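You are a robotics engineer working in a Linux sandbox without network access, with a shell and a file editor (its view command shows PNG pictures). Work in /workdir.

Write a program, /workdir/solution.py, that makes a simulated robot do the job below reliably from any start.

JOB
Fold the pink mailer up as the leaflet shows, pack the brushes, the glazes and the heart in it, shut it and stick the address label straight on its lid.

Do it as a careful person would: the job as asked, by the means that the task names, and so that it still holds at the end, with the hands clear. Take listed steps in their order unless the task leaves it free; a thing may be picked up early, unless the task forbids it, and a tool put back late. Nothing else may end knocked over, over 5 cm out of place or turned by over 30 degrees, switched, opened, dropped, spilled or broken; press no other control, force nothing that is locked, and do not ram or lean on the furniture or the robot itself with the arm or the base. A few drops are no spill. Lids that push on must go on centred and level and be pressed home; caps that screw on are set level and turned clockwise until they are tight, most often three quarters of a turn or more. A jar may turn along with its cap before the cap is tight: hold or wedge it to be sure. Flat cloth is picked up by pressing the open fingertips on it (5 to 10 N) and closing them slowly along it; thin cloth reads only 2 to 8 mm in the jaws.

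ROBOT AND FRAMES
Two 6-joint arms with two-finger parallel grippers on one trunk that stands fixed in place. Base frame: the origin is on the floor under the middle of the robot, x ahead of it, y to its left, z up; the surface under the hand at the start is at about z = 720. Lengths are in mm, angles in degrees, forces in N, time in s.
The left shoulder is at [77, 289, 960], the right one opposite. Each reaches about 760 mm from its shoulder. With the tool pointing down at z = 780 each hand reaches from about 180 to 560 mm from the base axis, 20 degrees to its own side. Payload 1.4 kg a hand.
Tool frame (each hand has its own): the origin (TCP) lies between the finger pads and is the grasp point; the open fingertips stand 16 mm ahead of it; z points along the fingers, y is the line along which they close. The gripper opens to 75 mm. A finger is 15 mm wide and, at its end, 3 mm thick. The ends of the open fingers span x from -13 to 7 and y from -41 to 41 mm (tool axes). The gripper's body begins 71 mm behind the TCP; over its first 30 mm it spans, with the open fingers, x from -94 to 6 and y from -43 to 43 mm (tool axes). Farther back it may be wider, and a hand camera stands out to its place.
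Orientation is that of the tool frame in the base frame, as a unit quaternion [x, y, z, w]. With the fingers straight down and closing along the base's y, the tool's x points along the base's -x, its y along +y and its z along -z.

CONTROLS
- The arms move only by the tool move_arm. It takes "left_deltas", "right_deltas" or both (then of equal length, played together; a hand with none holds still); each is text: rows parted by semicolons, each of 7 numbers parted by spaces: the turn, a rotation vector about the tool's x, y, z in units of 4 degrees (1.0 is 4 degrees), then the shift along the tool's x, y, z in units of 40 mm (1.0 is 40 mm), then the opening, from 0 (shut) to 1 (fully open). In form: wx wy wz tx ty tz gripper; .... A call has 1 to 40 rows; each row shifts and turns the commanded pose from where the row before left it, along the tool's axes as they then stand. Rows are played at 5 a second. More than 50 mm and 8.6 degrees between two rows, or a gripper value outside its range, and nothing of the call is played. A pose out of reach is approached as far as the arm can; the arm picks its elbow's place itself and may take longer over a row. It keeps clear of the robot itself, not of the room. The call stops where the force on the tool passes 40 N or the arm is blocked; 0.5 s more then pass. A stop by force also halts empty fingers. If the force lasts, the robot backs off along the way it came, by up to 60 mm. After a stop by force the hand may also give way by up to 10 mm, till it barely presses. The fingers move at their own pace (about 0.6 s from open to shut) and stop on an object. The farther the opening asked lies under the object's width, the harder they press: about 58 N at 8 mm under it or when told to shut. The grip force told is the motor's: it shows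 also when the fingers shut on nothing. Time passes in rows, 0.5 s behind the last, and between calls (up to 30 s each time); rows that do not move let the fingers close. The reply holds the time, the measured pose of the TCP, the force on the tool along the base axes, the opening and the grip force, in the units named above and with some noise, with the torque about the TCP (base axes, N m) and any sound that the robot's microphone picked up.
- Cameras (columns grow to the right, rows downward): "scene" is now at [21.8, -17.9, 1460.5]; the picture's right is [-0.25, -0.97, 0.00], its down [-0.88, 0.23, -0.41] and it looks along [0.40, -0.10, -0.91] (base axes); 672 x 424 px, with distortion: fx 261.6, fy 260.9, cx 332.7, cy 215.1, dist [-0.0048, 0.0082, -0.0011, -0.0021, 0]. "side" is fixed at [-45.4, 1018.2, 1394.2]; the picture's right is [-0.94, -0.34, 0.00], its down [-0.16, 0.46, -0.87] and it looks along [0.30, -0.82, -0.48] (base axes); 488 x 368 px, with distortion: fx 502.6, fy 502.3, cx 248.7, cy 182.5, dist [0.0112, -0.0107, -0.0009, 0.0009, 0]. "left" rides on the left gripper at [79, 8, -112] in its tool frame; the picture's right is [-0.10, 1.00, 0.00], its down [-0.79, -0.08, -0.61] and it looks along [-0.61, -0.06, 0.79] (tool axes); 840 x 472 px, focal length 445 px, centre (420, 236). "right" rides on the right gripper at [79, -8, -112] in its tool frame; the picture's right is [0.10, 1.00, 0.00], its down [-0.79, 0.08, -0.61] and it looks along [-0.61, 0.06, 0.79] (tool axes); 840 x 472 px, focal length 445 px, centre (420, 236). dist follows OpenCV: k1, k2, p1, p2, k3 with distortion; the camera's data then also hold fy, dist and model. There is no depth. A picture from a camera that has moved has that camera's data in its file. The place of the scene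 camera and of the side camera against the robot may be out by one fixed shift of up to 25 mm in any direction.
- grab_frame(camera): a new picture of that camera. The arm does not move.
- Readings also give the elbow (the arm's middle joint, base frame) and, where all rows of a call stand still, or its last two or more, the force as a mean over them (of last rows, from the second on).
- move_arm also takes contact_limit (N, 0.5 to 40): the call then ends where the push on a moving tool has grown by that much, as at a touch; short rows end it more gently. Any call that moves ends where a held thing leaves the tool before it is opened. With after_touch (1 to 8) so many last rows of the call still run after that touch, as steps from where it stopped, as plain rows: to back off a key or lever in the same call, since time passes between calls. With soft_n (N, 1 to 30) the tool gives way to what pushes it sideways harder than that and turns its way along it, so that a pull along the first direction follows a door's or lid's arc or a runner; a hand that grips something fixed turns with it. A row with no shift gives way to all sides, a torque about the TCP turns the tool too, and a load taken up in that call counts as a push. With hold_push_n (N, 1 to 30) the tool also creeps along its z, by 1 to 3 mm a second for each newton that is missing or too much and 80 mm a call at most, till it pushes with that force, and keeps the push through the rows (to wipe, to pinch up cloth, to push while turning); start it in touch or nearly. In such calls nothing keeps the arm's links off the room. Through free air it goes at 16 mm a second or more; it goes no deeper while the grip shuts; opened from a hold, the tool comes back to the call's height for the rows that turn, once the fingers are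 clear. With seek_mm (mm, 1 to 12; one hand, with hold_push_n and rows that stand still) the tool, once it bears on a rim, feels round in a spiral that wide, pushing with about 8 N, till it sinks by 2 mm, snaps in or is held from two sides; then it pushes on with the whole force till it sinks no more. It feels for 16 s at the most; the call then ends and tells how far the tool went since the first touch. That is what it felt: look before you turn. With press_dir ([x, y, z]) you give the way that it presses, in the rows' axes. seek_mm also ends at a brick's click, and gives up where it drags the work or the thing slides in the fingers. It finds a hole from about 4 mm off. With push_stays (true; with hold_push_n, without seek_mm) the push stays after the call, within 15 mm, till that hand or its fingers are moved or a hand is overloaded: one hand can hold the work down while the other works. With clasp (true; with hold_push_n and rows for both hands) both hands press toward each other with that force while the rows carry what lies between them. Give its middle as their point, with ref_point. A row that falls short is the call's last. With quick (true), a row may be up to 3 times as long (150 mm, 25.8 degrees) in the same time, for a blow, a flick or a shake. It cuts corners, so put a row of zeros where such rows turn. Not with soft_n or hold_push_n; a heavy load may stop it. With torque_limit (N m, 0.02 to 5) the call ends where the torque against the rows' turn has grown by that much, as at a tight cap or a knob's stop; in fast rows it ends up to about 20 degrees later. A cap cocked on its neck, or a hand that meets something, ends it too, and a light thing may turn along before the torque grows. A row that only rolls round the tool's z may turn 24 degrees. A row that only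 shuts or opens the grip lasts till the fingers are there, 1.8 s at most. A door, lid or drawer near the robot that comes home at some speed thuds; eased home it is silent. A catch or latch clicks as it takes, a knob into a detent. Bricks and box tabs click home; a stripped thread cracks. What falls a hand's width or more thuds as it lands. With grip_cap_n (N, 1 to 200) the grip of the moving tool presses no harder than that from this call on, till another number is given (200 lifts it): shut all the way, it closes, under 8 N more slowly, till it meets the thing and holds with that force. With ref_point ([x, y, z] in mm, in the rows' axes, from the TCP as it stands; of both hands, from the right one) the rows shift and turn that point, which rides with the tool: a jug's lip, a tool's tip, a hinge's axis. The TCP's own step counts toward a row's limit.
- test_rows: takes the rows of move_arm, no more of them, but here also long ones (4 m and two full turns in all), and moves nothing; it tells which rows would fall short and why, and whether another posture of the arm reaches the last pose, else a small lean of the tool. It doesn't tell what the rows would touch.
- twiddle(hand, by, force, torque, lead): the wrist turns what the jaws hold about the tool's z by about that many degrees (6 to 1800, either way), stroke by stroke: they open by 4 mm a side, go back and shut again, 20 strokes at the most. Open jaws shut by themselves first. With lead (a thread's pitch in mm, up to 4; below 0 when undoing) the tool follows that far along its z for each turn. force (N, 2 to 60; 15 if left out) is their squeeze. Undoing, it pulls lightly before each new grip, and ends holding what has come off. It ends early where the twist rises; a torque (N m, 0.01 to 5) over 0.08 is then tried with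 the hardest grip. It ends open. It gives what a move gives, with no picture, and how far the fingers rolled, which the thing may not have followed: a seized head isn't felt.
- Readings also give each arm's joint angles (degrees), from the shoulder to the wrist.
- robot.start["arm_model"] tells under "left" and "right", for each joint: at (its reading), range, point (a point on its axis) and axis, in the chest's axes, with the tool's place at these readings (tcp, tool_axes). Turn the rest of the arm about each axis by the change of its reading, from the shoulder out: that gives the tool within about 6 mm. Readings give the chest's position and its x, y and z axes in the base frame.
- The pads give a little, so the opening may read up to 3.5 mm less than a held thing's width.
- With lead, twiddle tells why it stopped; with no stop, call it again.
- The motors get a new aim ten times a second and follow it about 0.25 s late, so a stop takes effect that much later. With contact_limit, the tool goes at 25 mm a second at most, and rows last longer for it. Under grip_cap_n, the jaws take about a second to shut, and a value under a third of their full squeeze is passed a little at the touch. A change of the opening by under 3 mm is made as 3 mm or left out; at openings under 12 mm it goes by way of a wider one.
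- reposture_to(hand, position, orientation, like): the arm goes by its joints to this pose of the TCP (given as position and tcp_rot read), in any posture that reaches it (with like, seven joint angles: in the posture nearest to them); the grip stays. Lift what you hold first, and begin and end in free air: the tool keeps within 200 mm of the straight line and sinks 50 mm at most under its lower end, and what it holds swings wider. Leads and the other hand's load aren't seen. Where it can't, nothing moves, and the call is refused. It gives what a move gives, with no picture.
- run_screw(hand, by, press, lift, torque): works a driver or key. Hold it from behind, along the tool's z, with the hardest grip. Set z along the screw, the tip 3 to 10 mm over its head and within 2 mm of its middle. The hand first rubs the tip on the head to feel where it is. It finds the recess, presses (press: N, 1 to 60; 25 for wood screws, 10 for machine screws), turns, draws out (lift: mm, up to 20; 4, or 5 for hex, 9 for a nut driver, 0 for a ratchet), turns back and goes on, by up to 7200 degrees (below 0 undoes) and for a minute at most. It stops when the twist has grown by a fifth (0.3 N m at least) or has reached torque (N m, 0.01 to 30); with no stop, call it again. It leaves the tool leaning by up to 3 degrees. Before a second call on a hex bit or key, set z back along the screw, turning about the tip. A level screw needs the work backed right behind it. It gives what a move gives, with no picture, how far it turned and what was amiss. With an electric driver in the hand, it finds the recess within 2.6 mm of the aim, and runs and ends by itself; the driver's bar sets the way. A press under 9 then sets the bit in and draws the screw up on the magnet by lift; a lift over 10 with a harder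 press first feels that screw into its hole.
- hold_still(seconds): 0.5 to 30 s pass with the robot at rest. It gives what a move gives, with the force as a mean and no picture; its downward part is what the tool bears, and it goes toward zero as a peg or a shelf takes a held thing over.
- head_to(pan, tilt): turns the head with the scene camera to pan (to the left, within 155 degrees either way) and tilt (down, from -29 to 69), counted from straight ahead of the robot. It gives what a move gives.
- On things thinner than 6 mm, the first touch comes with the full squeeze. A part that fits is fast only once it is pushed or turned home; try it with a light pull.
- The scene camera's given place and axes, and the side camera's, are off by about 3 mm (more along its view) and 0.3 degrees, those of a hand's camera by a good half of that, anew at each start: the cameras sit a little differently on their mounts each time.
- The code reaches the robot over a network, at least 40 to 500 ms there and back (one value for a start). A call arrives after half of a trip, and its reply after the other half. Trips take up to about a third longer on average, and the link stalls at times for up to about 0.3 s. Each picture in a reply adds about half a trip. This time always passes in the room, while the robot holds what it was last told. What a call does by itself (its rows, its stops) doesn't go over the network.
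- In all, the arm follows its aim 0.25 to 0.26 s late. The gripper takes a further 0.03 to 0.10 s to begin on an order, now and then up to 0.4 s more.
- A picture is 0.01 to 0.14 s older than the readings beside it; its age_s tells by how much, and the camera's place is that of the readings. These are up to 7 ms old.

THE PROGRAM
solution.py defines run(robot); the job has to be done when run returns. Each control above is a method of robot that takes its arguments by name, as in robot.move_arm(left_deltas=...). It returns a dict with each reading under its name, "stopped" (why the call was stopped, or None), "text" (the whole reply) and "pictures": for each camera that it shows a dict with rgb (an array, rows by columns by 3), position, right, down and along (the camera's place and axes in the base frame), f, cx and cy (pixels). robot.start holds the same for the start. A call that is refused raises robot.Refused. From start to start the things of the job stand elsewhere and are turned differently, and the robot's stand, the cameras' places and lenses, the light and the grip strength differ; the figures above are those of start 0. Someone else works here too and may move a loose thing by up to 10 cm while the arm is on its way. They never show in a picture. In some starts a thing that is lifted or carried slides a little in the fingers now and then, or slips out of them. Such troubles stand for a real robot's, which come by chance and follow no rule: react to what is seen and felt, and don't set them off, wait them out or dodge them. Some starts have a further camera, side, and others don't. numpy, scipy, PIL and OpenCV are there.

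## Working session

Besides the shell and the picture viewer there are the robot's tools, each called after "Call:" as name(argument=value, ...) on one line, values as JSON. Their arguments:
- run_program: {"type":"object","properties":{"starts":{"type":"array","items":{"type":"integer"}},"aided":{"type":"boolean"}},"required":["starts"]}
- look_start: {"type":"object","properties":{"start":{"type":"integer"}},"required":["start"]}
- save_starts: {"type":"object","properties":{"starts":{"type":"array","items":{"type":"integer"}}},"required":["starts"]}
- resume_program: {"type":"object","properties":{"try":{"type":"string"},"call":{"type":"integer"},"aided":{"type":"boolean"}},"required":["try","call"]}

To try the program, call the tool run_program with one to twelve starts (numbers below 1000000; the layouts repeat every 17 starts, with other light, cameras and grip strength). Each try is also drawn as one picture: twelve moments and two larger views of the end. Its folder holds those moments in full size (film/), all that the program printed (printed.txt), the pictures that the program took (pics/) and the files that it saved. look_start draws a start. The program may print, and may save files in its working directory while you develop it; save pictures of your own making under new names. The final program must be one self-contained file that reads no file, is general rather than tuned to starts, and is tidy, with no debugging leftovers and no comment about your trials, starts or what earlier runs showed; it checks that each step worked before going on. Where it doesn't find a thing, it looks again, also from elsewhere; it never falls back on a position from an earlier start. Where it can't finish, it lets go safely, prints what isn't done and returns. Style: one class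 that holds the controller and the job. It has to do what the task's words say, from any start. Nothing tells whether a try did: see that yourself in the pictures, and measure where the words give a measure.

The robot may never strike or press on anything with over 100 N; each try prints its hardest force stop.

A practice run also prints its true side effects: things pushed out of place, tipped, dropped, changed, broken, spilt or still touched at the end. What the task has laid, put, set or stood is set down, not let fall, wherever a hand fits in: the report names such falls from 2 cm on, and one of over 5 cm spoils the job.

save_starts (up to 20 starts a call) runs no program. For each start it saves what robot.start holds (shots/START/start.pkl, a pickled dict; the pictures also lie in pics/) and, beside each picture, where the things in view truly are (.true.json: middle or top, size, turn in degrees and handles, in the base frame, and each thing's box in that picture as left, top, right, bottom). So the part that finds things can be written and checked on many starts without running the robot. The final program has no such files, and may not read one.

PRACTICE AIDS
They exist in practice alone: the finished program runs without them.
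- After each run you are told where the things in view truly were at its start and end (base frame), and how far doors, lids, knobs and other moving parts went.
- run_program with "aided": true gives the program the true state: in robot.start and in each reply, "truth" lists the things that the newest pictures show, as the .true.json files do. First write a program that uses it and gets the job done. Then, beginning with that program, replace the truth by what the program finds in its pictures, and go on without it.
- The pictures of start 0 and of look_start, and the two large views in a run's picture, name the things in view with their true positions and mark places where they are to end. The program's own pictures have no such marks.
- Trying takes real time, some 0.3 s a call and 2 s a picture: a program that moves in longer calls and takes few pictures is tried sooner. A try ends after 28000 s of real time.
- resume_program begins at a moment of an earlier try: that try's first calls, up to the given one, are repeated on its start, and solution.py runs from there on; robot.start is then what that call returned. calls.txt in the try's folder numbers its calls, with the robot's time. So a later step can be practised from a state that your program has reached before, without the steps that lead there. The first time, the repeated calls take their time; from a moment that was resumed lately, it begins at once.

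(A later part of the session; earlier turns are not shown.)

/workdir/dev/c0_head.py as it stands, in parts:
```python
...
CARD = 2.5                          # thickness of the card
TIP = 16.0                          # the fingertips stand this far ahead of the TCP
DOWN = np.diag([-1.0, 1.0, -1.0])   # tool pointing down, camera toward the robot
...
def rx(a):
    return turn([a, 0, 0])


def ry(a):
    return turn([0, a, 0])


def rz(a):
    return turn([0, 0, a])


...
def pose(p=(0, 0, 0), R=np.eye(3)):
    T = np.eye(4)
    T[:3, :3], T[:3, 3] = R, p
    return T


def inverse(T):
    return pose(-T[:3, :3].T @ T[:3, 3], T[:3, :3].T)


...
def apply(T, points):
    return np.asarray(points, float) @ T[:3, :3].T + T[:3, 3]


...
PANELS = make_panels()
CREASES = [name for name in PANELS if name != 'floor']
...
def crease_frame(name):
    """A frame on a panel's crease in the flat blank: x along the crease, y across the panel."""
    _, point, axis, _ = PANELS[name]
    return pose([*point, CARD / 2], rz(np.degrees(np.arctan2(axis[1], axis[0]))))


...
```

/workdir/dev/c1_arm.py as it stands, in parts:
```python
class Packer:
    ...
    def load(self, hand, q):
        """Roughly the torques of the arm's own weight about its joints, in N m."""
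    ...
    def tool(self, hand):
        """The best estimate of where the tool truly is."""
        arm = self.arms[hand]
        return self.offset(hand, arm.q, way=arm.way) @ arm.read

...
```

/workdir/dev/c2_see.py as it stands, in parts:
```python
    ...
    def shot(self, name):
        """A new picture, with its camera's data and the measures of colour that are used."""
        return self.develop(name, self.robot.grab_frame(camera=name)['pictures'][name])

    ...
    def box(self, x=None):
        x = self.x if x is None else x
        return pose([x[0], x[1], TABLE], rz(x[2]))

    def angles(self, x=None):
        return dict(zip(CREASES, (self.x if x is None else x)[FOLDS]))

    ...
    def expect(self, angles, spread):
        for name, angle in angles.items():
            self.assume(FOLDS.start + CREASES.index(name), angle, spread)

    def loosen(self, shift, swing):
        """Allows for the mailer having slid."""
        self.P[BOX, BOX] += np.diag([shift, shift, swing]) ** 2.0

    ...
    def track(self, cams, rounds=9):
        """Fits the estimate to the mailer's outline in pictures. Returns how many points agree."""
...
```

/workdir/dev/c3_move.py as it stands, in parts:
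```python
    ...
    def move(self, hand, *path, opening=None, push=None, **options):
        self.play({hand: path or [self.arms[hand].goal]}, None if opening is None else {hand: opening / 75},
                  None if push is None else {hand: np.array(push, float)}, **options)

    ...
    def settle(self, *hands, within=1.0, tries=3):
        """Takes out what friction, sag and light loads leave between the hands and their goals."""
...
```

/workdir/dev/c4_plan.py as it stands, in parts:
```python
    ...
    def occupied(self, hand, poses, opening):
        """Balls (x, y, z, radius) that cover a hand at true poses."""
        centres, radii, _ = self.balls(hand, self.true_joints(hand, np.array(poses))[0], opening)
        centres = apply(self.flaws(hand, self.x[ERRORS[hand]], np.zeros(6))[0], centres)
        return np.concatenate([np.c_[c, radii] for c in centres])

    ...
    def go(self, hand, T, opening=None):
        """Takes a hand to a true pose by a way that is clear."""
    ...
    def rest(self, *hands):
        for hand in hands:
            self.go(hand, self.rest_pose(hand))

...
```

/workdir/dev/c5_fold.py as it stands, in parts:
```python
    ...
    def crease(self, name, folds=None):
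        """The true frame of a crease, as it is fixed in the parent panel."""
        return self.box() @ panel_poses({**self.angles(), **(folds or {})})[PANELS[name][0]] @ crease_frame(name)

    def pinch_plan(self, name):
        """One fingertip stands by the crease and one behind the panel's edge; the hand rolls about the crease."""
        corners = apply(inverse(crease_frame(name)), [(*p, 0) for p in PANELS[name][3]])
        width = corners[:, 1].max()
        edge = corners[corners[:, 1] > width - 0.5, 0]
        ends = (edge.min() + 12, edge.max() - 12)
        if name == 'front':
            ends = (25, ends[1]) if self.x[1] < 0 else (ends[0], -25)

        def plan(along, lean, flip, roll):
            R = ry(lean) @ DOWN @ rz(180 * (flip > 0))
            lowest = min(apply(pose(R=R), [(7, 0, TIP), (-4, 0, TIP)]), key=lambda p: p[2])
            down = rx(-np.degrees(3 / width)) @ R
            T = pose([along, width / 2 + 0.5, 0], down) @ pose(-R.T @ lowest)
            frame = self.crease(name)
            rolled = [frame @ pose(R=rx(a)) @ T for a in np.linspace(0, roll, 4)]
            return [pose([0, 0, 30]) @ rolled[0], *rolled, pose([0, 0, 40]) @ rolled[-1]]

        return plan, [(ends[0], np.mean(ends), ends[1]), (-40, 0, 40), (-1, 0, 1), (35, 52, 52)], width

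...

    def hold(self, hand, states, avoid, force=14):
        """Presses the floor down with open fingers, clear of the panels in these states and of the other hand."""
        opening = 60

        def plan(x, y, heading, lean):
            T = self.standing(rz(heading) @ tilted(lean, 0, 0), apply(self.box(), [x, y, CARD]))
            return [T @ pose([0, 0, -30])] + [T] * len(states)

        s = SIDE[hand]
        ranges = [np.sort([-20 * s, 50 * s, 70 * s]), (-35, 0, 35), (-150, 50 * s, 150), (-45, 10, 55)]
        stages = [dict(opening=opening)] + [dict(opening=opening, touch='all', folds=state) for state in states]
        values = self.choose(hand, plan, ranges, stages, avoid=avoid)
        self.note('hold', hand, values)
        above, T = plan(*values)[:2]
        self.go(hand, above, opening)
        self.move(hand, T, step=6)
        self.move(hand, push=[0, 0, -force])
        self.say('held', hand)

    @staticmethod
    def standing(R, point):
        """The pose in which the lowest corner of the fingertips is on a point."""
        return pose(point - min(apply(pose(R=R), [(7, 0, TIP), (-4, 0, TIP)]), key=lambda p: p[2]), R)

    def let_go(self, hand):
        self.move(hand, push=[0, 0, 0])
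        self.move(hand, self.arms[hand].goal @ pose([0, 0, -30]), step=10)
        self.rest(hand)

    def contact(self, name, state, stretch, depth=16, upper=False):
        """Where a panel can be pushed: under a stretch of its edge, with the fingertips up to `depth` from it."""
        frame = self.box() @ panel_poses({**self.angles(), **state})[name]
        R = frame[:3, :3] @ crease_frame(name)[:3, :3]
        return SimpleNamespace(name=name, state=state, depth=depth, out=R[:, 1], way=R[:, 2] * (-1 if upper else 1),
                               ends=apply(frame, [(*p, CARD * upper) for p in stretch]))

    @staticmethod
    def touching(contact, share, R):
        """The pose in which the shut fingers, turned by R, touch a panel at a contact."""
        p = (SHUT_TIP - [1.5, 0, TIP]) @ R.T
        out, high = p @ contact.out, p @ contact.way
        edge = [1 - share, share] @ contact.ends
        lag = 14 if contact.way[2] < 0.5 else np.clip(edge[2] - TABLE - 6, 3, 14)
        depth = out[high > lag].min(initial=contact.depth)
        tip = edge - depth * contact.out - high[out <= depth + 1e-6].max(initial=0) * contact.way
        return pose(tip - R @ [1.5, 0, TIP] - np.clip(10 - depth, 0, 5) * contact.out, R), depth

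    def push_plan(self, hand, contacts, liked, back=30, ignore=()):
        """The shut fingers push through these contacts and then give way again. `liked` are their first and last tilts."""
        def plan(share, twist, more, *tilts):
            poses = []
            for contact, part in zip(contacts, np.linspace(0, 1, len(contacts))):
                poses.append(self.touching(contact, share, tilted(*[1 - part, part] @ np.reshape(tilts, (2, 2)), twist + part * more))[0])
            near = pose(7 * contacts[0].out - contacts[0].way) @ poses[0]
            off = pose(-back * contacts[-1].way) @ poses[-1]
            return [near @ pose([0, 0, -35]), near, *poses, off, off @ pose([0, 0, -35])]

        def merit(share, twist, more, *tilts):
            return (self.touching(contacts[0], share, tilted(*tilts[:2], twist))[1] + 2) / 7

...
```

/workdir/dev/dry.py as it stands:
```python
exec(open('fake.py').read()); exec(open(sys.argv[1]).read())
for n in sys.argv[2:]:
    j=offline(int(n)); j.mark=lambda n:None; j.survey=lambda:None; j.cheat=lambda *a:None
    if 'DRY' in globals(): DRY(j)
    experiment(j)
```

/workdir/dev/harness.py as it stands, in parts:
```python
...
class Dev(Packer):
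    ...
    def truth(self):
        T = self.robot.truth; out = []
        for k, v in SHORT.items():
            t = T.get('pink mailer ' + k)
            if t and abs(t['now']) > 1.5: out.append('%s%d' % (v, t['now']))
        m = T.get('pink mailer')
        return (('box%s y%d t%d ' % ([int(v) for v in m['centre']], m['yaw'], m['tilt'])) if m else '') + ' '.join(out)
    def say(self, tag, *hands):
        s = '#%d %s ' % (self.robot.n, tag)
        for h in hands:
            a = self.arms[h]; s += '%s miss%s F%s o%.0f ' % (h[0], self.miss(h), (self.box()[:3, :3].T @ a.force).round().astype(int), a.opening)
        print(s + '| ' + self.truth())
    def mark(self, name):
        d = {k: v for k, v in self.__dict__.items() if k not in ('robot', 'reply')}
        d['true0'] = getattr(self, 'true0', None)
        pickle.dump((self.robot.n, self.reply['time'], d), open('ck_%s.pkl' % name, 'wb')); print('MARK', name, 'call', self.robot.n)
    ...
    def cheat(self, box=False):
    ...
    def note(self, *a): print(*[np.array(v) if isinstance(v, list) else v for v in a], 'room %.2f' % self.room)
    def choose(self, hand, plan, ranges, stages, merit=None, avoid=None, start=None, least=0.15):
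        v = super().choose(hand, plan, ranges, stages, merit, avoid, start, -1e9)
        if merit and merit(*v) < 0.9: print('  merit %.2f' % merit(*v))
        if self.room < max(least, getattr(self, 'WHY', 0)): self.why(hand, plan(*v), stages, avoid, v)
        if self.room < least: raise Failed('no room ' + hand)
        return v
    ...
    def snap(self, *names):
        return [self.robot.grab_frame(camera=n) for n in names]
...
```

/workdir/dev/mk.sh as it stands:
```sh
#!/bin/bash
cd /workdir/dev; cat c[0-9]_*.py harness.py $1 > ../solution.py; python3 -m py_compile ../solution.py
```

```bash
cd /workdir/dev
cat > e9.py <<'E'
CK='/workdir/runs/015_start8/ck_front.pkl'
def pinch2(j,hand,name,D=5,press=13,cap=10,rollmax=52,close=0):
    corners = apply(inverse(crease_frame(name)), [(*p, 0) for p in PANELS[name][3]])
    width = corners[:, 1].max(); th=j.angles()[name]
    wide=min(75,width*np.cos(np.radians(th))+D+10)
    def at(along,lean,flip,roll,opening):
        R = ry(lean) @ DOWN @ rz(180 * (flip > 0))
        lowest = min(apply(pose(R=R), [(7, 0, TIP), (-4, 0, TIP)]), key=lambda p: p[2])
        return j.crease(name) @ pose([along,-D,CARD/2],rx(roll)) @ pose([0,opening/2,0],R) @ pose(-R.T@lowest)
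    def plan(along,lean,flip,roll):
        P=[at(along,lean,flip,a,wide) for a in np.linspace(0,roll,4)]
        return [pose([0,0,70])@P[0],*P,at(along,lean,flip,roll,5)]
    stages=[dict(opening=wide,touch='all',ignore=[name,'left front ear','right front ear'])]*5+[dict(opening=5,touch='all',ignore=[name,'left front ear','right front ear'])]
    v=j.choose(hand,plan,[(25,54,83),(-40,0,40),(-1,0,1),(30,rollmax,rollmax)],stages); j.note('pinch',th,v)
    P=plan(*v); j.go(hand,P[0],wide); j.move(hand,pose([0,0,5])@P[1],step=8); j.settle(hand); j.move(hand,P[1],step=3); j.move(hand,push=[0,0,-press]); j.say('down',hand)
    j.move(hand,opening=0,grip_cap_n=cap); j.say('shut',hand)
    for k in range(2):
        j.move(hand,at(*v[:3],0,j.arms[hand].opening),step=5); j.say('follow',hand)
    for a in (v[3]/2,v[3]):
        j.move(hand,*[at(*v[:3],b,j.arms[hand].opening) for b in (a-v[3]/4,a)]); j.say('roll',hand)
    o=j.arms[hand].opening
    j.move(hand,*[at(*v[:3],b,o) for b in (v[3]/2,0)]) if o<20 and False else None
    j.move(hand,at(*v[:3],v[3],75) if o>20 else j.arms[hand].goal,opening=75,push=[0,0,0],grip_cap_n=200); j.say('open',hand)
    j.move(hand,j.arms[hand].goal@pose([0,0,-60]),step=10); j.say('off',hand); j.cheat(True)
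def experiment(j):
    for k in range(4): pinch2(j,'right','front')
def DRY(j): j.expect({'front':15,'right wing':15},1)
E
python3 dry.py e9.py 8 && ./mk.sh e9.py
```

```text
pinch 15.0 [ 56.4 -38.8  -0.1  44.2] room 1.04Traceback (most recent call last):
  File "/workdir/dev/dry.py", line 5, in <module>
    experiment(j)
    ~~~~~~~~~~^^^
  File "<string>", line 26, in experiment
  File "<string>", line 24, in pinch2
  File "<string>", line 609, in move
  File "<string>", line 603, in play
Failed: the right arm cannot reach [362.  10. 768.]
```

```bash
cd /workdir/dev; python3 - <<'E'
s=open('e9.py').read()
s=s.replace("j.move(hand,j.arms[hand].goal@pose([0,0,-60]),step=10)","j.move(hand,pose([0,0,50])@at(*v[:3],v[3]*0.7,75),P[0],step=10)")
open('e9.py','w').write(s)
E
python3 dry.py e9.py 8 && ./mk.sh e9.py
```

```text
pinch 15.0 [ 56.4 -38.8  -0.1  44.2] room 1.04
pinch 15.0 [ 53.5 -39.1  -0.   44.4] room 1.07
pinch 15.0 [ 54.7 -38.8  -0.   44.2] room 1.04
pinch 15.0 [ 52.5 -39.2  -0.2  44.4] room 1.05
```

Call:
resume_program(try="015_start8", call=61, aided=true)

```text
start 8: the program ran to its end; ended at 248 s after 56 calls; force stops 0; side effects: none; picture: runs/018_start8/film.png
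truly, at the start (base frame, mm): pink mailer middle [375.0, -1.0, 721.0], turned -76.0 degrees; brushes middle [533.0, 399.0, 738.0], turned -58.0 degrees; pink mailer inside top [379.0, 0.0, 723.0], turned -76.0 degrees; glazes middle [471.0, 357.0, 739.0], turned -53.0 degrees; heart middle [419.0, 298.0, 738.0], turned -62.0 degrees; address label middle [413.0, -312.0, 795.0], turned -116.0 degrees; label feeder middle [453.0, -332.0, 757.0], turned -116.0 degrees; pink mailer left inner wall middle [326.0, 192.0, 721.0], turned to 0.0 degrees (shut 90.0, open 0.0); pink mailer left wall top middle [334.0, 159.0, 721.0], turned to -0.0 degrees (shut 90.0, open 0.0); pink mailer left outer wall middle [343.0, 125.0, 721.0], turned to -0.0 degrees (shut 90.0, open 0.0); pink mailer left back ear middle [432.0, 139.0, 721.0], turned to 0.0 degrees (shut 90.0, open 0.0); pink mailer left front ear middle [259.0, 94.0, 721.0], turned to -0.0 degrees (shut 90.0, open 0.0); goods board middle [471.0, 357.0, 725.0], turned -56.0 degrees; pink mailer right inner wall middle [425.0, -194.0, 721.0], turned to 0.0 degrees (shut 90.0, open 0.0); pink mailer right front ear middle [319.0, -140.0, 721.0], turned to -0.0 degrees (shut 90.0, open 0.0); pink mailer left lid wing middle [523.0, 151.0, 721.0], turned to 0.0 degrees (shut 90.0, open 0.0)
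truly, at the end (base frame, mm): pink mailer middle [424.0, 22.0, 722.0], turned -70.0 degrees; brushes middle [534.0, 400.0, 738.0], turned -58.0 degrees; pink mailer inside top [427.0, 23.0, 723.0], turned -70.0 degrees; glazes middle [472.0, 358.0, 739.0], turned -53.0 degrees; heart middle [420.0, 299.0, 738.0], turned -62.0 degrees; address label middle [413.0, -312.0, 795.0], turned -116.0 degrees; pink mailer front wall middle [355.0, -3.0, 749.0], turned to 63.1 degrees (shut 90.0, open 0.0); pink mailer left front ear middle [314.0, 112.0, 748.0], turned to 0.0 degrees (shut 90.0, open 0.0); pink mailer left outer wall middle [380.0, 144.0, 722.0], turned to 0.6 degrees (shut 90.0, open 0.0); pink mailer left wall top middle [368.0, 177.0, 722.0], turned to 0.2 degrees (shut 90.0, open 0.0); pink mailer right front ear middle [396.0, -117.0, 748.0], turned to 0.0 degrees (shut 90.0, open 0.0); pink mailer left inner wall middle [357.0, 210.0, 723.0], turned to 0.2 degrees (shut 90.0, open 0.0); pink mailer back wall middle [509.0, 53.0, 721.0], turned to -0.0 degrees (shut 90.0, open 0.0); pink mailer left back ear middle [467.0, 166.0, 722.0], turned to 0.2 degrees (shut 90.0, open 0.0); pink mailer right outer wall middle [467.0, -100.0, 722.0], turned to 0.1 degrees (shut 90.0, open 0.0); pink mailer right wall top middle [479.0, -133.0, 722.0], turned to -0.1 degrees (shut 90.0, open 0.0)
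truly, parts that move: pink mailer left inner wall turns from 90 (shut) to 0 (open) degrees: 0 at the start, 0 to 0.2 on the way, 0.2 at the end; pink mailer left wall top turns from 90 (shut) to 0 (open) degrees: -0 at the start, -0.1 to 0.2 on the way, 0.2 at the end; pink mailer left outer wall turns from 90 (shut) to 0 (open) degrees: -0 at the start, -0 to 0.6 on the way, 0.6 at the end; pink mailer left back ear turns from 90 (shut) to 0 (open) degrees: 0 at the start, 0 to 0.2 on the way, 0.2 at the end; pink mailer left front ear turns from 90 (shut) to 0 (open) degrees: -0 at the start, -0 to -0 on the way, 0 at the end; pink mailer right inner wall turns from 90 (shut) to 0 (open) degrees: 0 at the start, 0 to 0 on the way, 0 at the end; pink mailer right front ear turns from 90 (shut) to 0 (open) degrees: -0 at the start, -0 to -0 on the way, 0 at the end; pink mailer left lid wing turns from 90 (shut) to 0 (open) degrees: 0 at the start, 0 to 0 on the way, 0 at the end
[374, -1, 721] y-75 t0 F17
#71 follow r miss[ 3.8  0.7 -2.9] F[ 1 -5 15] o66 | box[374, -1, 721] y-75 t0 F17
#72 roll r miss[ 1.9  0.3 -2.3] F[ 0 -5 14] o60 | box[375, -1, 721] y-75 t0 F39
#73 roll r miss[ 1.4 -1.6 -1.6] F[ 1 -5 15] o57 | box[376, -1, 721] y-76 t0 F60
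#74 open r miss[-1.4 -5.9  2.8] F[0 3 0] o74 | box[375, -1, 722] y-75 t0 F26
#75 off r miss[ 1.3  0.5 -1.1] F[0 2 0] o74 | box[376, -1, 722] y-76 t0 F26
pinch 26.7 [ 53.5 -40.   -0.2  41.6] room 1.06
#82 down r miss[ 5.   0.2 -2.6] F[ 2 -3 16] o71 | box[376, -1, 722] y-76 t0 F26
#83 shut r miss[ 4.8 19.  -3.2] F[ 0  1 10] o14 | box[373, -3, 721] y-76 t0 F71
#84 follow r miss[ 3.9 -2.3 -2. ] F[ 2 -3 16] o3 | box[371, -4, 721] y-77 t0 F88
#85 follow r miss[ 3.8 -7.3 -1.9] F[ 2 -5 16] o3 | box[371, -4, 721] y-77 t0 F89
#86 roll r miss[ 3.  -0.  -1.6] F[ 3 -5 16] o4 | box[378, -1, 721] y-76 t0 F106
#87 roll r miss[-4.8 24.2  0.8] F[ 0 -7 18] o10 | box[405, 15, 721] y-74 t0 F113
#88 open r miss[-7.4  1.1 26. ] F[1 2 6] o74 | box[405, 15, 722] y-74 t0 F60
#89 off r miss[-0.8  0.8 -0.5] F[ 0  2 -1] o75 | box[398, 13, 722] y-73 t0 F59
pinch 59.3 [ 56.3 -40.   -0.   34.9] room 1.05
#96 down r miss[ 1.3  1.8 -1.9] F[ 2 -2 13] o47 | box[398, 13, 721] y-73 t0 F59
#97 shut r miss[ 0.5 16.3 -1.7] F[ 0  1 11] o3 | box[397, 11, 722] y-75 t0 F84
#98 follow r miss[ 1.7 -2.5 -1.6] F[ 0 -3 14] o3 | box[397, 11, 721] y-75 t0 F88
#99 follow r miss[ 1.7 -2.5 -1.5] F[ 0 -2 14] o3 | box[397, 11, 721] y-75 t0 F88
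#100 roll r miss[ 0.9 -1.2 -1.6] F[ 1 -4 12] o3 | box[398, 11, 721] y-74 t0 F105
#101 roll r miss[-2.3  8.2  0.4] F[ 1 -9 16] o6 | box[412, 18, 721] y-72 t0 F114
#102 open r miss[ -6.2 -16.3  26.7] F[ 2 -7  7] o74 | box[412, 18, 721] y-72 t0 F62
#103 off r miss[ 0.2 -0.3 -0.5] F[-2  3 -1] o75 | box[412, 18, 721] y-72 t0 F62
pinch 62.5 [ 52.5 -40.   -0.1  31.5] room 1.03
#110 down r miss[ 1.5  3.9 -2.4] F[ 0 -4 14] o44 | box[412, 18, 721] y-72 t0 F62
#111 shut r miss[ 1.1 15.2 -1.6] F[-1  1 12] o3 | box[411, 16, 722] y-74 t0 F84
#112 follow r miss[ 1.4 -2.4 -1.7] F[-1 -3 14] o3 | box[411, 16, 721] y-74 t0 F89
#113 follow r miss[ 1.4 -2.3 -1.7] F[ 1 -3 15] o3 | box[411, 16, 721] y-74 t0 F89
#114 roll r miss[ 0.9 -1.6 -1.8] F[ 0 -4 14] o3 | box[411, 16, 721] y-74 t0 F104
#115 roll r miss[-1.8  3.4  1.2] F[ 2 -9 16] o6 | box[424, 22, 721] y-70 t0 F112
#116 open r miss[ -4.5 -19.9  24.8] F[ 0 -6  6] o74 | box[424, 22, 722] y-70 t0 F63
#117 off r miss[ 0.4  1.6 -0.2] F[-1  3 -1] o74 | box[424, 22, 722] y-70 t0 F63
```

```bash
cd /workdir
cut -c1-150 runs/013_start8/printed.txt | tail -32; python3 - <<'E'
import json,glob
t=json.load(open(glob.glob('/workdir/shots/8/pics/*scene.true.json')[0]))
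for x in t['things']:
    if 'front wall' in x['name'] or 'left front ear' in x['name'] or 'left outer' in x['name'] or 'left wall top' in x['name'] or 'left inner' in x['name']: print(x)
E
```

```text
#39 held r miss[0.1 0.9 0.5] F[ 1 -2 10] o40 | box[376, -3, 721] y-76 t0 li15
push [  0.8   6.6  23.7 -38.2  21.3   1.1  -0.3   3.7] room 1.46
#42 near l miss[-0.7 -1.5 -1. ] F[ 0 -1  0] o0 | box[376, -3, 721] y-76 t0 li15
#43 pushed l miss[-3.1 -0.9 -3.1] F[-1  0 -1] o0 | box[376, -3, 721] y-76 t0 lo32 lt10 li33
#46 settled l miss[-0.3  1.6 -0.5] F[-1  1  1] o0 | box[376, -3, 721] y-76 t0 lo35 lt9 li32
#47 off l miss[0.5 2.2 0.6] F[ 1  0 -2] o0 | box[376, -3, 721] y-76 t0 lo13 li16
#48 10s | box[376, -3, 721] y-76 t0 lo13 li16
push [  0.5  15.5   5.7 -12.5  10.9   0.4  -2.    1.8] room 3.44
#50 near l miss[-0.2 -0.  -0.5] F[0 0 0] o0 | box[376, -3, 721] y-76 t0 lo13 li16
#51 pushed l miss[-2.7  0.3 -2.1] F[-1  0  0] o0 | box[376, -3, 721] y-76 t0 lo37 lt6 li27
#53 settled l miss[-0.3  0.5  0.6] F[ 0 -1 -1] o0 | box[376, -3, 721] y-76 t0 lo38 lt7 li27
#54 waited l miss[-0.3  0.5  0.6] F[ 0 -1 -1] o0 | box[376, -3, 721] y-76 t0 lo38 lt7 li27
#55 off l miss[3.  2.1 0.8] F[ 0  0 -1] o0 | box[376, -3, 721] y-76 t0 lo17 li17
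#56 10s | box[376, -3, 721] y-76 t0 lo17 li17
push [ 0.5 15.6  6.9 -5.2 11.4  7.  -4.3  1.6] room 3.12
#59 near l miss[0.5 2.1 0.5] F[ 0  0 -1] o0 | box[376, -3, 721] y-76 t0 lo17 li17
#60 pushed l miss[-3.7  1.3 -0.8] F[-3 -2  0] o0 | box[376, -3, 721] y-76 t0 lo78 lt7 li29
#63 settled l miss[ 0.8  1.4 -0.3] F[-2 -1  0] o0 | box[376, -3, 721] y-76 t0 lo81 lt7 li28
#64 off l miss[4.1 2.1 0.8] F[ 0  0 -1] o0 | box[376, -3, 721] y-76 t0 lo40 li17
#65 10s | box[376, -3, 721] y-76 t0 lo40 li17
push [  0.5  16.   13.7 -22.3  13.    5.  -10.4   7.9] room 2.97
#67 near l miss[ 0.5 -0.1 -0.2] F[0 0 0] o0 | box[376, -3, 721] y-76 t0 lo40 li17
#68 pushed l miss[-5.9 -0.2  2. ] F[-5 -1  7] o0 | box[376, -3, 721] y-76 t0 lo106 lt4 li22
#71 settled l miss[-2.2 -0.5  1.1] F[-11  -2  13] o0 | box[376, -3, 721] y-76 t0 lo112 li14
#72 off l miss[ 7.7 -2.3 -9.1] F[0 0 0] o0 | box[376, -3, 721] y-76 t0 lo59 li17
#73 10s | box[376, -3, 721] y-75 t0 lo59 li17
push [ 0.2 15.5 27.5 -8.5 38.4 10.7  1.6 17.2] room 1.81
#76 near l miss[-0.2  1.6 -2.5] F[ 0 -1 -1] o0 | box[376, -3, 721] y-75 t0 lo59 li17
#77 pushed l miss[-32.    6.1 -17.2] F[-6  0  3] o0 | box[378, -6, 721] y-74 t0 lo140 lt-10 li-33
#80 settled l miss[-20.5  -1.7 -13.2] F[-6  2  0] o0 | box[379, -16, 721] y-69 t0 lo138 lt-8 li-30
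#81 off l miss[25.  -4.6 18.2] F[ 1  0 -1] o0 | box[378, -17, 721] y-68 t0 lo75 li-5
#82 10s | box[378, -17, 721] y-68 t0 lo75 li-5
{'name': 'pink mailer left inner wall', 'centre': [326.0, 192.0, 721.0], 'handles': [[320.0, 215.0, 721.0]], 'moves': 'turns', 'axis': [0.97, 0.25, 0.0], 'pivot': [334.0, 162.0, 721.0], 'now': 0.0, 'shut_open': [90.0, 0.0], 'box': [251, 218, 277, 256]}
{'name': 'pink mailer left wall top', 'centre': [334.0, 159.0, 721.0], 'moves': 'turns', 'axis': [0.97, 0.25, 0.0], 'pivot': [335.0, 155.0, 721.0], 'now': -0.0, 'shut_open': [90.0, 0.0], 'box': [271, 218, 279, 251]}
{'name': 'pink mailer left outer wall', 'centre': [343.0, 125.0, 721.0], 'moves': 'turns', 'axis': [0.97, 0.25, 0.0], 'pivot': [351.0, 94.0, 721.0], 'now': -0.0, 'shut_open': [90.0, 0.0], 'box': [272, 212, 300, 252]}
{'name': 'pink mailer left front ear', 'centre': [259.0, 94.0, 721.0], 'handles': [[258.0, 115.0, 721.0]], 'moves': 'turns', 'axis': [0.97, 0.25, 0.0], 'pivot': [263.0, 68.0, 721.0], 'now': -0.0, 'shut_open': [90.0, 0.0], 'box': [284, 247, 306, 267]}
```

```bash
cd /workdir; ls pics runs/00[1-9]*/pics | head -60; ls /tmp/*.png
```

```text
pics:

runs/002_start9/pics:
000_left.json
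000_left.png
000_right.json
000_right.png
000_scene.json
000_scene.png
000_side.json
000_side.png
002_right.json
002_right.png
005_right.json
005_right.png
007_right.json
007_right.png
009_right.json
009_right.png
012_right.json
012_right.png
014_right.json
014_right.png
017_right.json
017_right.png
019_right.json
019_right.png
022_right.json
022_right.png
024_right.json
024_right.png
027_right.json
027_right.png
029_right.json
029_right.png
032_left.json
032_left.png
033_scene.json
033_scene.png

runs/003_start9/pics:
000_left.json
000_left.png
000_right.json
000_right.png
000_scene.json
000_scene.png
000_side.json
000_side.png
026_right.json
026_right.png
029_right.json
029_right.png
031_right.json
031_right.png
034_right.json
034_right.png
036_right.json
036_right.png
039_right.json
/tmp/a.png
/tmp/b.png
/tmp/m.png
/tmp/m0.png
/tmp/m1.png
/tmp/m2.png
```

```bash
cd /workdir/dev; python3 - <<'E'
s=open('e9.py').read()
s=s.replace("    for a in (v[3]/2,v[3]):\n","    if j.arms[hand].opening<20: v[3]=0\n    for a in (v[3]/2,v[3])[:2*(v[3]>0)]:\n")
s=s.replace("if o>20 else j.arms[hand].goal,opening=75","if o>20 else pose(-20*j.box()[:3,1])@j.arms[hand].goal,opening=75 if o>20 else 55")
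s=s[:s.index('def experiment')]+'''
def experiment(j):
    hand='right'
    for k in range(2): pinch2(j,'right','front')
    j.rest('right'); j.snap('scene'); j.cheat(True); j.mark('front45')
    states=[{'front':a} for a in (j.angles()['front'],60,75,90,100,110,120,130,145)]
    P=lambda: j.push_plan('right',[j.contact('front',s,[(20,-121.9),(60,-121.9)]) for s in states],[(-10,15),(-15,0)],back=45)
    plan,ranges,stages,merit=P(); v=j.choose('right',plan,ranges,stages,merit); j.hold('left',[{},{'front':90},{'front':135},{'front':150}],j.occupied('right',plan(*v),0))
    v=j.choose(hand,plan,ranges,stages,merit); j.note('push',v)
    path=plan(*v); j.go(hand,path[0],0); j.move(hand,path[1],step=6); j.settle(hand,tries=1); j.say('near',hand)
    for k,T in enumerate(path[2:-2]):
        j.move(hand,T,step=8); j.say('%d tip %s'%(states[k]['front'],apply(inverse(j.box())@j.tool(hand),[1.5,0,TIP])),hand)
    j.snap('left','right','scene'); print(j.truth())
    j.move(hand,*path[-2:],step=8); j.say('off',hand)
def DRY(j): j.expect({'front':45,'right wing':15},1)
'''
open('e9.py','w').write(s)
E
python3 dry.py e9.py 8 && ./mk.sh e9.py
```

```text
pinch 45.0 [ 56.4 -38.8  -0.1  44.2] room 1.04
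pinch 45.0 [ 53.5 -39.1  -0.   44.4] room 1.07
hold left [-70.   35.   40.6 -30.8] room 0.76
push [  0.5 102.4   0.4  11.6  17.1  -4.9  24.9] room 2.26
box[375, -1, 721] y-76 t0 
```

Call:
resume_program(try="015_start8", call=61, aided=true)

```text
start 8: the program ran to its end; ended at 243 s after 45 calls; force stops 0; side effects: kit box is still touched; picture: runs/019_start8/film.png
truly, at the start (base frame, mm): pink mailer middle [375.0, -1.0, 721.0], turned -76.0 degrees; brushes middle [533.0, 399.0, 738.0], turned -58.0 degrees; pink mailer inside top [379.0, 0.0, 723.0], turned -76.0 degrees; glazes middle [471.0, 357.0, 739.0], turned -53.0 degrees; heart middle [419.0, 298.0, 738.0], turned -62.0 degrees; address label middle [413.0, -312.0, 795.0], turned -116.0 degrees; label feeder middle [453.0, -332.0, 757.0], turned -116.0 degrees; pink mailer left inner wall middle [326.0, 192.0, 721.0], turned to 0.0 degrees (shut 90.0, open 0.0); pink mailer left wall top middle [334.0, 159.0, 721.0], turned to -0.0 degrees (shut 90.0, open 0.0); pink mailer left outer wall middle [343.0, 125.0, 721.0], turned to -0.0 degrees (shut 90.0, open 0.0); pink mailer left back ear middle [432.0, 139.0, 721.0], turned to 0.0 degrees (shut 90.0, open 0.0); pink mailer left front ear middle [259.0, 94.0, 721.0], turned to -0.0 degrees (shut 90.0, open 0.0); goods board middle [471.0, 357.0, 725.0], turned -56.0 degrees; pink mailer right inner wall middle [425.0, -194.0, 721.0], turned to 0.0 degrees (shut 90.0, open 0.0); pink mailer right front ear middle [319.0, -140.0, 721.0], turned to -0.0 degrees (shut 90.0, open 0.0); pink mailer left lid wing middle [523.0, 151.0, 721.0], turned to 0.0 degrees (shut 90.0, open 0.0)
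truly, at the end (base frame, mm): pink mailer middle [377.0, -2.0, 721.0], turned -78.0 degrees; brushes middle [533.0, 399.0, 738.0], turned -58.0 degrees; pink mailer inside top [381.0, -2.0, 723.0], turned -78.0 degrees; glazes middle [471.0, 357.0, 739.0], turned -53.0 degrees; heart middle [419.0, 298.0, 738.0], turned -62.0 degrees; address label middle [413.0, -312.0, 795.0], turned -116.0 degrees; pink mailer left outer wall middle [349.0, 125.0, 722.0], turned to 0.0 degrees (shut 90.0, open 0.0); pink mailer left back ear middle [438.0, 135.0, 722.0], turned to 0.1 degrees (shut 90.0, open 0.0); pink mailer back wall middle [465.0, 17.0, 722.0], turned to 0.0 degrees (shut 90.0, open 0.0); pink mailer left wall top middle [342.0, 159.0, 722.0], turned to -0.0 degrees (shut 90.0, open 0.0); pink mailer front wall middle [302.0, -19.0, 748.0], turned to 56.6 degrees (shut 90.0, open 0.0); pink mailer right front ear middle [329.0, -137.0, 747.0], turned to 0.0 degrees (shut 90.0, open 0.0); pink mailer left front ear middle [277.0, 100.0, 747.0], turned to 0.0 degrees (shut 90.0, open 0.0); pink mailer left inner wall middle [334.0, 192.0, 722.0], turned to -0.0 degrees (shut 90.0, open 0.0); pink mailer right outer wall middle [404.0, -129.0, 722.0], turned to 0.0 degrees (shut 90.0, open 0.0); pink mailer left lid wing middle [529.0, 144.0, 722.0], turned to 0.0 degrees (shut 90.0, open 0.0)
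truly, parts that move: pink mailer left inner wall turns from 90 (shut) to 0 (open) degrees: 0 at the start, 0 to 0 on the way, -0 at the end; pink mailer left wall top turns from 90 (shut) to 0 (open) degrees: -0 at the start, -0 to -0 on the way, -0 at the end; pink mailer left outer wall turns from 90 (shut) to 0 (open) degrees: -0 at the start, -0 to -0 on the way, 0 at the end; pink mailer left back ear turns from 90 (shut) to 0 (open) degrees: 0 at the start, 0 to 0.1 on the way, 0.1 at the end; pink mailer left front ear turns from 90 (shut) to 0 (open) degrees: -0 at the start, -0 to -0 on the way, 0 at the end; pink mailer right inner wall turns from 90 (shut) to 0 (open) degrees: 0 at the start, 0 to 0 on the way, 0 at the end; pink mailer right front ear turns from 90 (shut) to 0 (open) degrees: -0 at the start, -0 to -0 on the way, 0 at the end; pink mailer left lid wing turns from 90 (shut) to 0 (open) degrees: 0 at the start, 0 to 0 on the way, 0 at the end
room 1.04
#68 down r miss[ 4.2 -0.1 -2.5] F[ 1 -1 15] o73 | box[374, -1, 721] y-76 t0 F17
#69 shut r miss[ 4.7  3.  -3.2] F[ 1 -2 15] o63 | box[374, -1, 722] y-75 t0 F17
#70 follow r miss[ 3.9 -2.4 -2.1] F[ 2 -4 17] o63 | box[374, -1, 722] y-75 t0 F19
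#71 follow r miss[ 3.9 -2.4 -2. ] F[ 3 -6 18] o63 | box[374, -1, 722] y-75 t0 F19
#72 roll r miss[ 3.1 -1.3 -1.8] F[ 1 -5 16] o59 | box[375, -1, 721] y-76 t0 F40
#73 roll r miss[ 1.7 -1.9 -1.2] F[ 3 -5 15] o57 | box[376, -1, 721] y-76 t0 F61
#74 open r miss[-0.7 -5.6  2.5] F[1 0 1] o74 | box[376, -1, 722] y-76 t0 F28
#75 off r miss[0.5 1.2 0.1] F[-1  2  0] o75 | box[376, -1, 722] y-76 t0 F28
pinch 28.0 [ 53.5 -40.   -0.2  41.6] room 1.06
#80 down r miss[ 2.9  1.2 -2.7] F[ 2 -4 17] o70 | box[376, -1, 721] y-76 t0 F28
#81 shut r miss[ 4.1 20.9 -3.3] F[ 0 -1 10] o11 | box[374, -2, 721] y-76 t0 F73
#82 follow r miss[ 3.1 -2.8 -2.4] F[ 1 -4 17] o3 | box[371, -4, 721] y-77 t0 F87
#83 follow r miss[ 3.2 -6.8 -2.3] F[ 1 -5 17] o3 | box[371, -4, 721] y-77 t0 F88
#84 open r miss[-0.6 -5.2  1. ] F[1 0 0] o55 | box[377, -2, 722] y-78 t0 F45
#85 off r miss[-0.   1.4 -0.8] F[ 1 -1 -1] o55 | box[377, -2, 722] y-78 t0 F45
MARK front45 call 87
hold left [ -62.    29.1 -123.9   44.8] room 1.07
#90 held l miss[-3.2  1.5 -1.7] F[ 0  0 14] o60 | box[376, -2, 721] y-78 t0 F45
push [ 0.5 95.6 16.9 15.  12.   0.8 22.3] room 2.16
#93 near r miss[-0.1 -0.5  0.2] F[ 1 -1  1] o0 | box[376, -2, 721] y-78 t0 F45
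#94 45 tip [  39.9 -105.4   25. ] r miss[ 1.4 -0.  -0.5] F[0 0 1] o0 | box[376, -2, 721] y-78 t0 F45
#95 60 tip [ 39.8 -97.1  33. ] r miss[ 1.3 -4.6 -3.1] F[ 0 -1 -2] o0 | box[376, -2, 721] y-78 t0 F54
#96 75 tip [ 39.8 -86.7  40.5] r miss[ 1.3 -9.2 -4.4] F[ 0 -3 -2] o0 | box[376, -2, 721] y-78 t0 F65
#97 90 tip [ 39.6 -74.9  45.4] r miss[  1.1 -12.5  -2.7] F[ 0 -4  1] o0 | box[376, -2, 721] y-78 t0 F76
#98 100 tip [ 39.4 -67.7  46.6] r miss[  0.8 -13.2  -1.5] F[ 0 -5  4] o0 | box[376, -2, 721] y-78 t0 F83
#99 110 tip [ 39.1 -59.3  45.7] r miss[  0.6 -12.6  -0.9] F[ 2 -5  2] o0 | box[376, -2, 721] y-78 t0 F92
#100 120 tip [ 39.7 -56.5  41.4] r miss[  1.1 -17.3  -2.6] F[ 2 -5  4] o0 | box[377, -2, 721] y-78 t0 F95
#101 130 tip [ 39.8 -54.9  37.3] r miss[  1.2 -22.7  -2.7] F[ 0 -5  2] o0 | box[377, -2, 721] y-78 t0 F99
#102 145 tip [ 39.8 -53.4  27.6] r miss[  1.3 -30.3  -4.1] F[ 0 -5  2] o0 | box[377, -2, 721] y-78 t0 F105
box[377, -2, 721] y-78 t0 F105
#106 off r miss[-1.2  0.2 -0.5] F[ 0  0 -2] o0 | box[377, -2, 721] y-78 t0 F56
```

```bash
cd /workdir/dev; cat > e10.py <<'E'
CK='/workdir/runs/019_start8/ck_front45.pkl'
def experiment(j):
    hand='right'
    states=[{'front':a} for a in (j.angles()['front'],70,90,105,115,125,135,150)]
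    P=lambda: j.push_plan('right',[j.contact('front',s,[(15,-121.9),(30,-121.9)],depth=14) for s in states],[(-10,15),(-15,0)],back=45)
    plan,ranges,stages,merit=P(); v=j.choose('right',plan,ranges,stages,merit); j.hold('left',[{},{'front':90},{'front':135},{'front':150}],j.occupied('right',plan(*v),0),force=22)
    v=j.choose(hand,plan,ranges,stages,merit); j.note('push',v)
    path=plan(*v); j.go(hand,path[0],0); j.move(hand,path[1],step=6); j.settle(hand,tries=1); j.say('near',hand)
    for k,T in enumerate(path[2:-2]):
        way=j.contact('front',states[k],[(15,-121.9),(30,-121.9)]).way
        j.move(hand,T,push=way*min(k*1.5,4.5),step=8); j.say('%d tip %s'%(states[k]['front'],apply(inverse(j.box())@j.tool(hand),[1.5,0,TIP])),hand)
    j.move(hand,push=way*9); j.say('9N',hand)
    j.snap('left','right','scene'); print(j.truth())
    j.move(hand,*path[-2:],push=[0,0,0],step=8); j.say('off',hand)
def DRY(j): j.expect({'front':45,'right wing':15},1)
E
./mk.sh e10.py
```

```text
(no output)
```

Call:
resume_program(try="019_start8", call=87, aided=true)

```text
start 8: the program ran to its end; ended at 240 s after 19 calls; force stops 0; side effects: kit box is still touched; picture: runs/020_start8/film.png
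truly, at the start (base frame, mm): pink mailer middle [375.0, -1.0, 721.0], turned -76.0 degrees; brushes middle [533.0, 399.0, 738.0], turned -58.0 degrees; pink mailer inside top [379.0, 0.0, 723.0], turned -76.0 degrees; glazes middle [471.0, 357.0, 739.0], turned -53.0 degrees; heart middle [419.0, 298.0, 738.0], turned -62.0 degrees; address label middle [413.0, -312.0, 795.0], turned -116.0 degrees; label feeder middle [453.0, -332.0, 757.0], turned -116.0 degrees; pink mailer left inner wall middle [326.0, 192.0, 721.0], turned to 0.0 degrees (shut 90.0, open 0.0); pink mailer left wall top middle [334.0, 159.0, 721.0], turned to -0.0 degrees (shut 90.0, open 0.0); pink mailer left outer wall middle [343.0, 125.0, 721.0], turned to -0.0 degrees (shut 90.0, open 0.0); pink mailer left back ear middle [432.0, 139.0, 721.0], turned to 0.0 degrees (shut 90.0, open 0.0); pink mailer left front ear middle [259.0, 94.0, 721.0], turned to -0.0 degrees (shut 90.0, open 0.0); goods board middle [471.0, 357.0, 725.0], turned -56.0 degrees; pink mailer right inner wall middle [425.0, -194.0, 721.0], turned to 0.0 degrees (shut 90.0, open 0.0); pink mailer right front ear middle [319.0, -140.0, 721.0], turned to -0.0 degrees (shut 90.0, open 0.0); pink mailer left lid wing middle [523.0, 151.0, 721.0], turned to 0.0 degrees (shut 90.0, open 0.0)
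truly, at the end (base frame, mm): pink mailer middle [377.0, -2.0, 721.0], turned -77.0 degrees; brushes middle [533.0, 399.0, 738.0], turned -58.0 degrees; pink mailer inside top [381.0, -2.0, 723.0], turned -77.0 degrees; glazes middle [471.0, 357.0, 739.0], turned -53.0 degrees; heart middle [419.0, 298.0, 738.0], turned -62.0 degrees; address label middle [413.0, -312.0, 795.0], turned -116.0 degrees; pink mailer left outer wall middle [349.0, 124.0, 722.0], turned to 0.0 degrees (shut 90.0, open 0.0); pink mailer left back ear middle [438.0, 135.0, 722.0], turned to 0.1 degrees (shut 90.0, open 0.0); pink mailer front wall middle [313.0, -17.0, 752.0], turned to 77.0 degrees (shut 90.0, open 0.0); pink mailer back wall middle [466.0, 17.0, 721.0], turned to 0.0 degrees (shut 90.0, open 0.0); pink mailer left wall top middle [341.0, 158.0, 722.0], turned to -0.0 degrees (shut 90.0, open 0.0); pink mailer left front ear middle [286.0, 101.0, 751.0], turned to -1.4 degrees (shut 90.0, open 0.0); pink mailer right front ear middle [339.0, -135.0, 751.0], turned to -1.4 degrees (shut 90.0, open 0.0); pink mailer left inner wall middle [334.0, 192.0, 722.0], turned to -0.0 degrees (shut 90.0, open 0.0); pink mailer left lid wing middle [529.0, 145.0, 722.0], turned to 0.0 degrees (shut 90.0, open 0.0); pink mailer right outer wall middle [406.0, -129.0, 722.0], turned to 0.0 degrees (shut 90.0, open 0.0)
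truly, parts that move: pink mailer left inner wall turns from 90 (shut) to 0 (open) degrees: 0 at the start, 0 to 0 on the way, -0 at the end; pink mailer left wall top turns from 90 (shut) to 0 (open) degrees: -0 at the start, -0 to -0 on the way, -0 at the end; pink mailer left outer wall turns from 90 (shut) to 0 (open) degrees: -0 at the start, -0 to -0 on the way, 0 at the end; pink mailer left back ear turns from 90 (shut) to 0 (open) degrees: 0 at the start, 0 to 0.1 on the way, 0.1 at the end; pink mailer left front ear turns from 90 (shut) to 0 (open) degrees: -0 at the start, -14.4 to -0 on the way, -1.4 at the end; pink mailer right inner wall turns from 90 (shut) to 0 (open) degrees: 0 at the start, 0 to 0 on the way, 0 at the end; pink mailer right front ear turns from 90 (shut) to 0 (open) degrees: -0 at the start, -14.4 to -0 on the way, -1.4 at the end; pink mailer left lid wing turns from 90 (shut) to 0 (open) degrees: 0 at the start, 0 to 0 on the way, 0 at the end
hold left [ -68.    35.  -113.7   51.1] room 0.68
#90 held l miss[-2.5 -0.3 -3.3] F[ 0  0 22] o60 | box[376, -2, 721] y-78 t0 F45
push [ 0.5 95.3 15.4 12.4 23.3 -5.  21.7] room 2.13
#93 near r miss[-1.2  1.   0.4] F[2 0 1] o0 | box[376, -2, 721] y-78 t0 F45
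#94 45 tip [  21.  -105.    25.7] r miss[-1.5  0.2  0.5] F[ 0 -1  0] o0 | box[376, -2, 721] y-78 t0 F45
#95 70 tip [ 21.3 -82.9  43.9] r miss[-1.2  0.4 -0.5] F[ 0 -2 -2] o0 | box[377, -2, 721] y-78 t0 F68
#96 90 tip [ 21.5 -61.6  49.6] r miss[-1.1  0.6 -0.6] F[ 1 -4 -2] o0 | box[377, -2, 722] y-78 t0 F88
#97 105 tip [ 21.8 -47.7  49.4] r miss[-0.7  2.3 -0.1] F[ 2 -5  0] o0 | box[377, -2, 721] y-77 t0 F103
#98 115 tip [ 22.2 -39.9  46.9] r miss[-0.3  2.1 -0.4] F[ 1 -6  2] o0 | box[377, -2, 721] y-77 t0 F113
#99 125 tip [ 22.2 -32.8  43.1] r miss[-0.3  1.7 -0.7] F[ 0 -6  1] o0 | box[377, -2, 721] y-77 t0 F123
#100 135 tip [ 22.2 -26.1  37.8] r miss[-0.3  1.5 -1.2] F[ 0 -5  2] o0 | box[377, -2, 721] y-77 t0 F134
#101 150 tip [ 22.3 -23.7  35.3] r miss[-0.3 -4.8  5.8] F[ 1 -8  8] o0 | box[377, -2, 721] y-77 t0 F138 lfe-5 rfe-5
#102 9N r miss[ 0.1 -2.6  3.7] F[ 0 -6 10] o0 | box[377, -2, 721] y-77 t0 F141 lfe-12 rfe-12
box[377, -2, 721] y-77 t0 F141 lfe-14 rfe-14
#106 off r miss[-1.7  1.8  0.2] F[-1  1 -1] o0 | box[377, -2, 721] y-77 t0 F77
```

```bash
cd /workdir/dev
python3 - <<'E'
s=open('c5_fold.py').read()
a=s.index("    def pinch_plan"); b=s.index("    def hold(")
new='''    @staticmethod
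    def straddle(frame, along, lean, flip, inset, roll, opening):
        """The pose with one fingertip on the card, `inset` inside a crease, and the other one out over the panel."""
        R = ry(lean) @ DOWN @ rz(180 * (flip > 0))
        lowest = min(apply(pose(R=R), [(7, 0, TIP), (-4, 0, TIP)]), key=lambda p: p[2])
        foot = [along, -inset, CARD / 2 + 2.5 * np.sin(np.radians(roll))]
        return frame @ pose(foot, rx(roll)) @ pose(np.array([0, opening / 2, 0]) - lowest, R)

    def crimp_plan(self, name, inset):
        corners = apply(inverse(crease_frame(name)), [(*p, 0) for p in PANELS[name][3]])
        width = corners[:, 1].max()
        edge = corners[corners[:, 1] > width - 0.5, 0]
        ends = (edge.min() + 12, edge.max() - 12)
        if name == 'front':
            ends = (25, ends[1]) if self.x[1] < 0 else (ends[0], -25)
        frame = self.crease(name)

        def plan(along, lean, flip, roll):
            poses = [self.straddle(frame, along, lean, flip, *stage) for stage in (
                (5, 0, 75), (5, roll / 2, 75), (5, roll, 75), (inset, 0, 75), (inset, roll, 75), (inset, roll, 10))]
            return [pose([0, 0, 65]) @ poses[0], *poses]

        own = [name] + [child for child in CREASES if PANELS[child][0] == name]
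        stages = [dict(opening=o, touch='all', ignore=own) for o in (75, 75, 75, 75, 75, 75, 10)]
        return plan, [(ends[0], np.mean(ends), ends[1]), (-40, 0, 40), (-1, 0, 1), (36, 50, 50)], stages, width

    def crimp(self, hand, name, inset):
        """Breaks a crease with one hand: one finger pins the card down, the other one works the panel over."""
        arm = self.arms[hand]
        plan, ranges, stages, width = self.crimp_plan(name, inset)
        along, lean, flip, roll = self.choose(hand, plan, ranges, stages)
        self.note('crimp', hand, name, [along, lean, flip, roll])
        wide = min(75, width + 14)
        self.go(hand, plan(along, lean, flip, roll)[0], wide)
        self.loosen(2, 0.7)
        self.track([self.shot(hand)])
        frame, inner = self.crease(name), 1 if flip > 0 else -1

        def at(inset, roll, opening):
            return self.straddle(frame, along, lean, flip, inset, roll, opening)

        def work(inset, rolls, opening, share=1.0, **options):
            """Goes on from where the pinning finger is."""
            foot = [1.5, inner * arm.opening / 2, TIP]
            slid = apply(self.tool(hand), foot) - apply(at(inset, rolls[0], arm.opening), [1.5, inner * arm.opening / 2, TIP])
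            frame[:2, 3] += slid[:2]
            arm.bearing = np.array([1.5, inner * opening / 2 * share, TIP])
            self.move(hand, *[at(inset, a, opening) for a in np.linspace(rolls[0], rolls[1], 4)[1:]], **options)

        def land(inset, opening):
            self.move(hand, pose([0, 0, 5]) @ at(inset, -2, opening), opening=opening, step=8)
            self.settle(hand)
            self.move(hand, at(inset, -2, opening), step=3)
            arm.bearing = np.array([1.5, inner * opening * 0.15, TIP])
            self.move(hand, push=[0, 0, -18])
            self.say('down', hand)

        def finish(inset):
            work(inset, (0, roll), arm.opening)
            self.say('rolled', hand)
            work(inset, (roll, roll), 10 + 0.2 * inset, grip_cap_n=14, **{})
            self.say('x', hand)

        land(5, wide)
        lifted = 0
        for attempt in range(6):
            self.move(hand, opening=17, grip_cap_n=9)
            gap = arm.opening
            self.say('shut', hand)
            if gap < 28 and lifted:
                break
            work(5, (-2, roll), gap)
            self.say('rolled', hand)
            lifted += arm.opening > 0.7 * width
            self.crimp_step(hand, at, 5, (roll, roll), wide, frame, inner)
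            self.crimp_step(hand, at, 5, (roll, -2), wide, frame, inner, 0.3)
            self.say('back', hand)

'''
E
cat > c5_fold.py.new <<'E'
E
rm c5_fold.py.new
```

```text
(no output)
```

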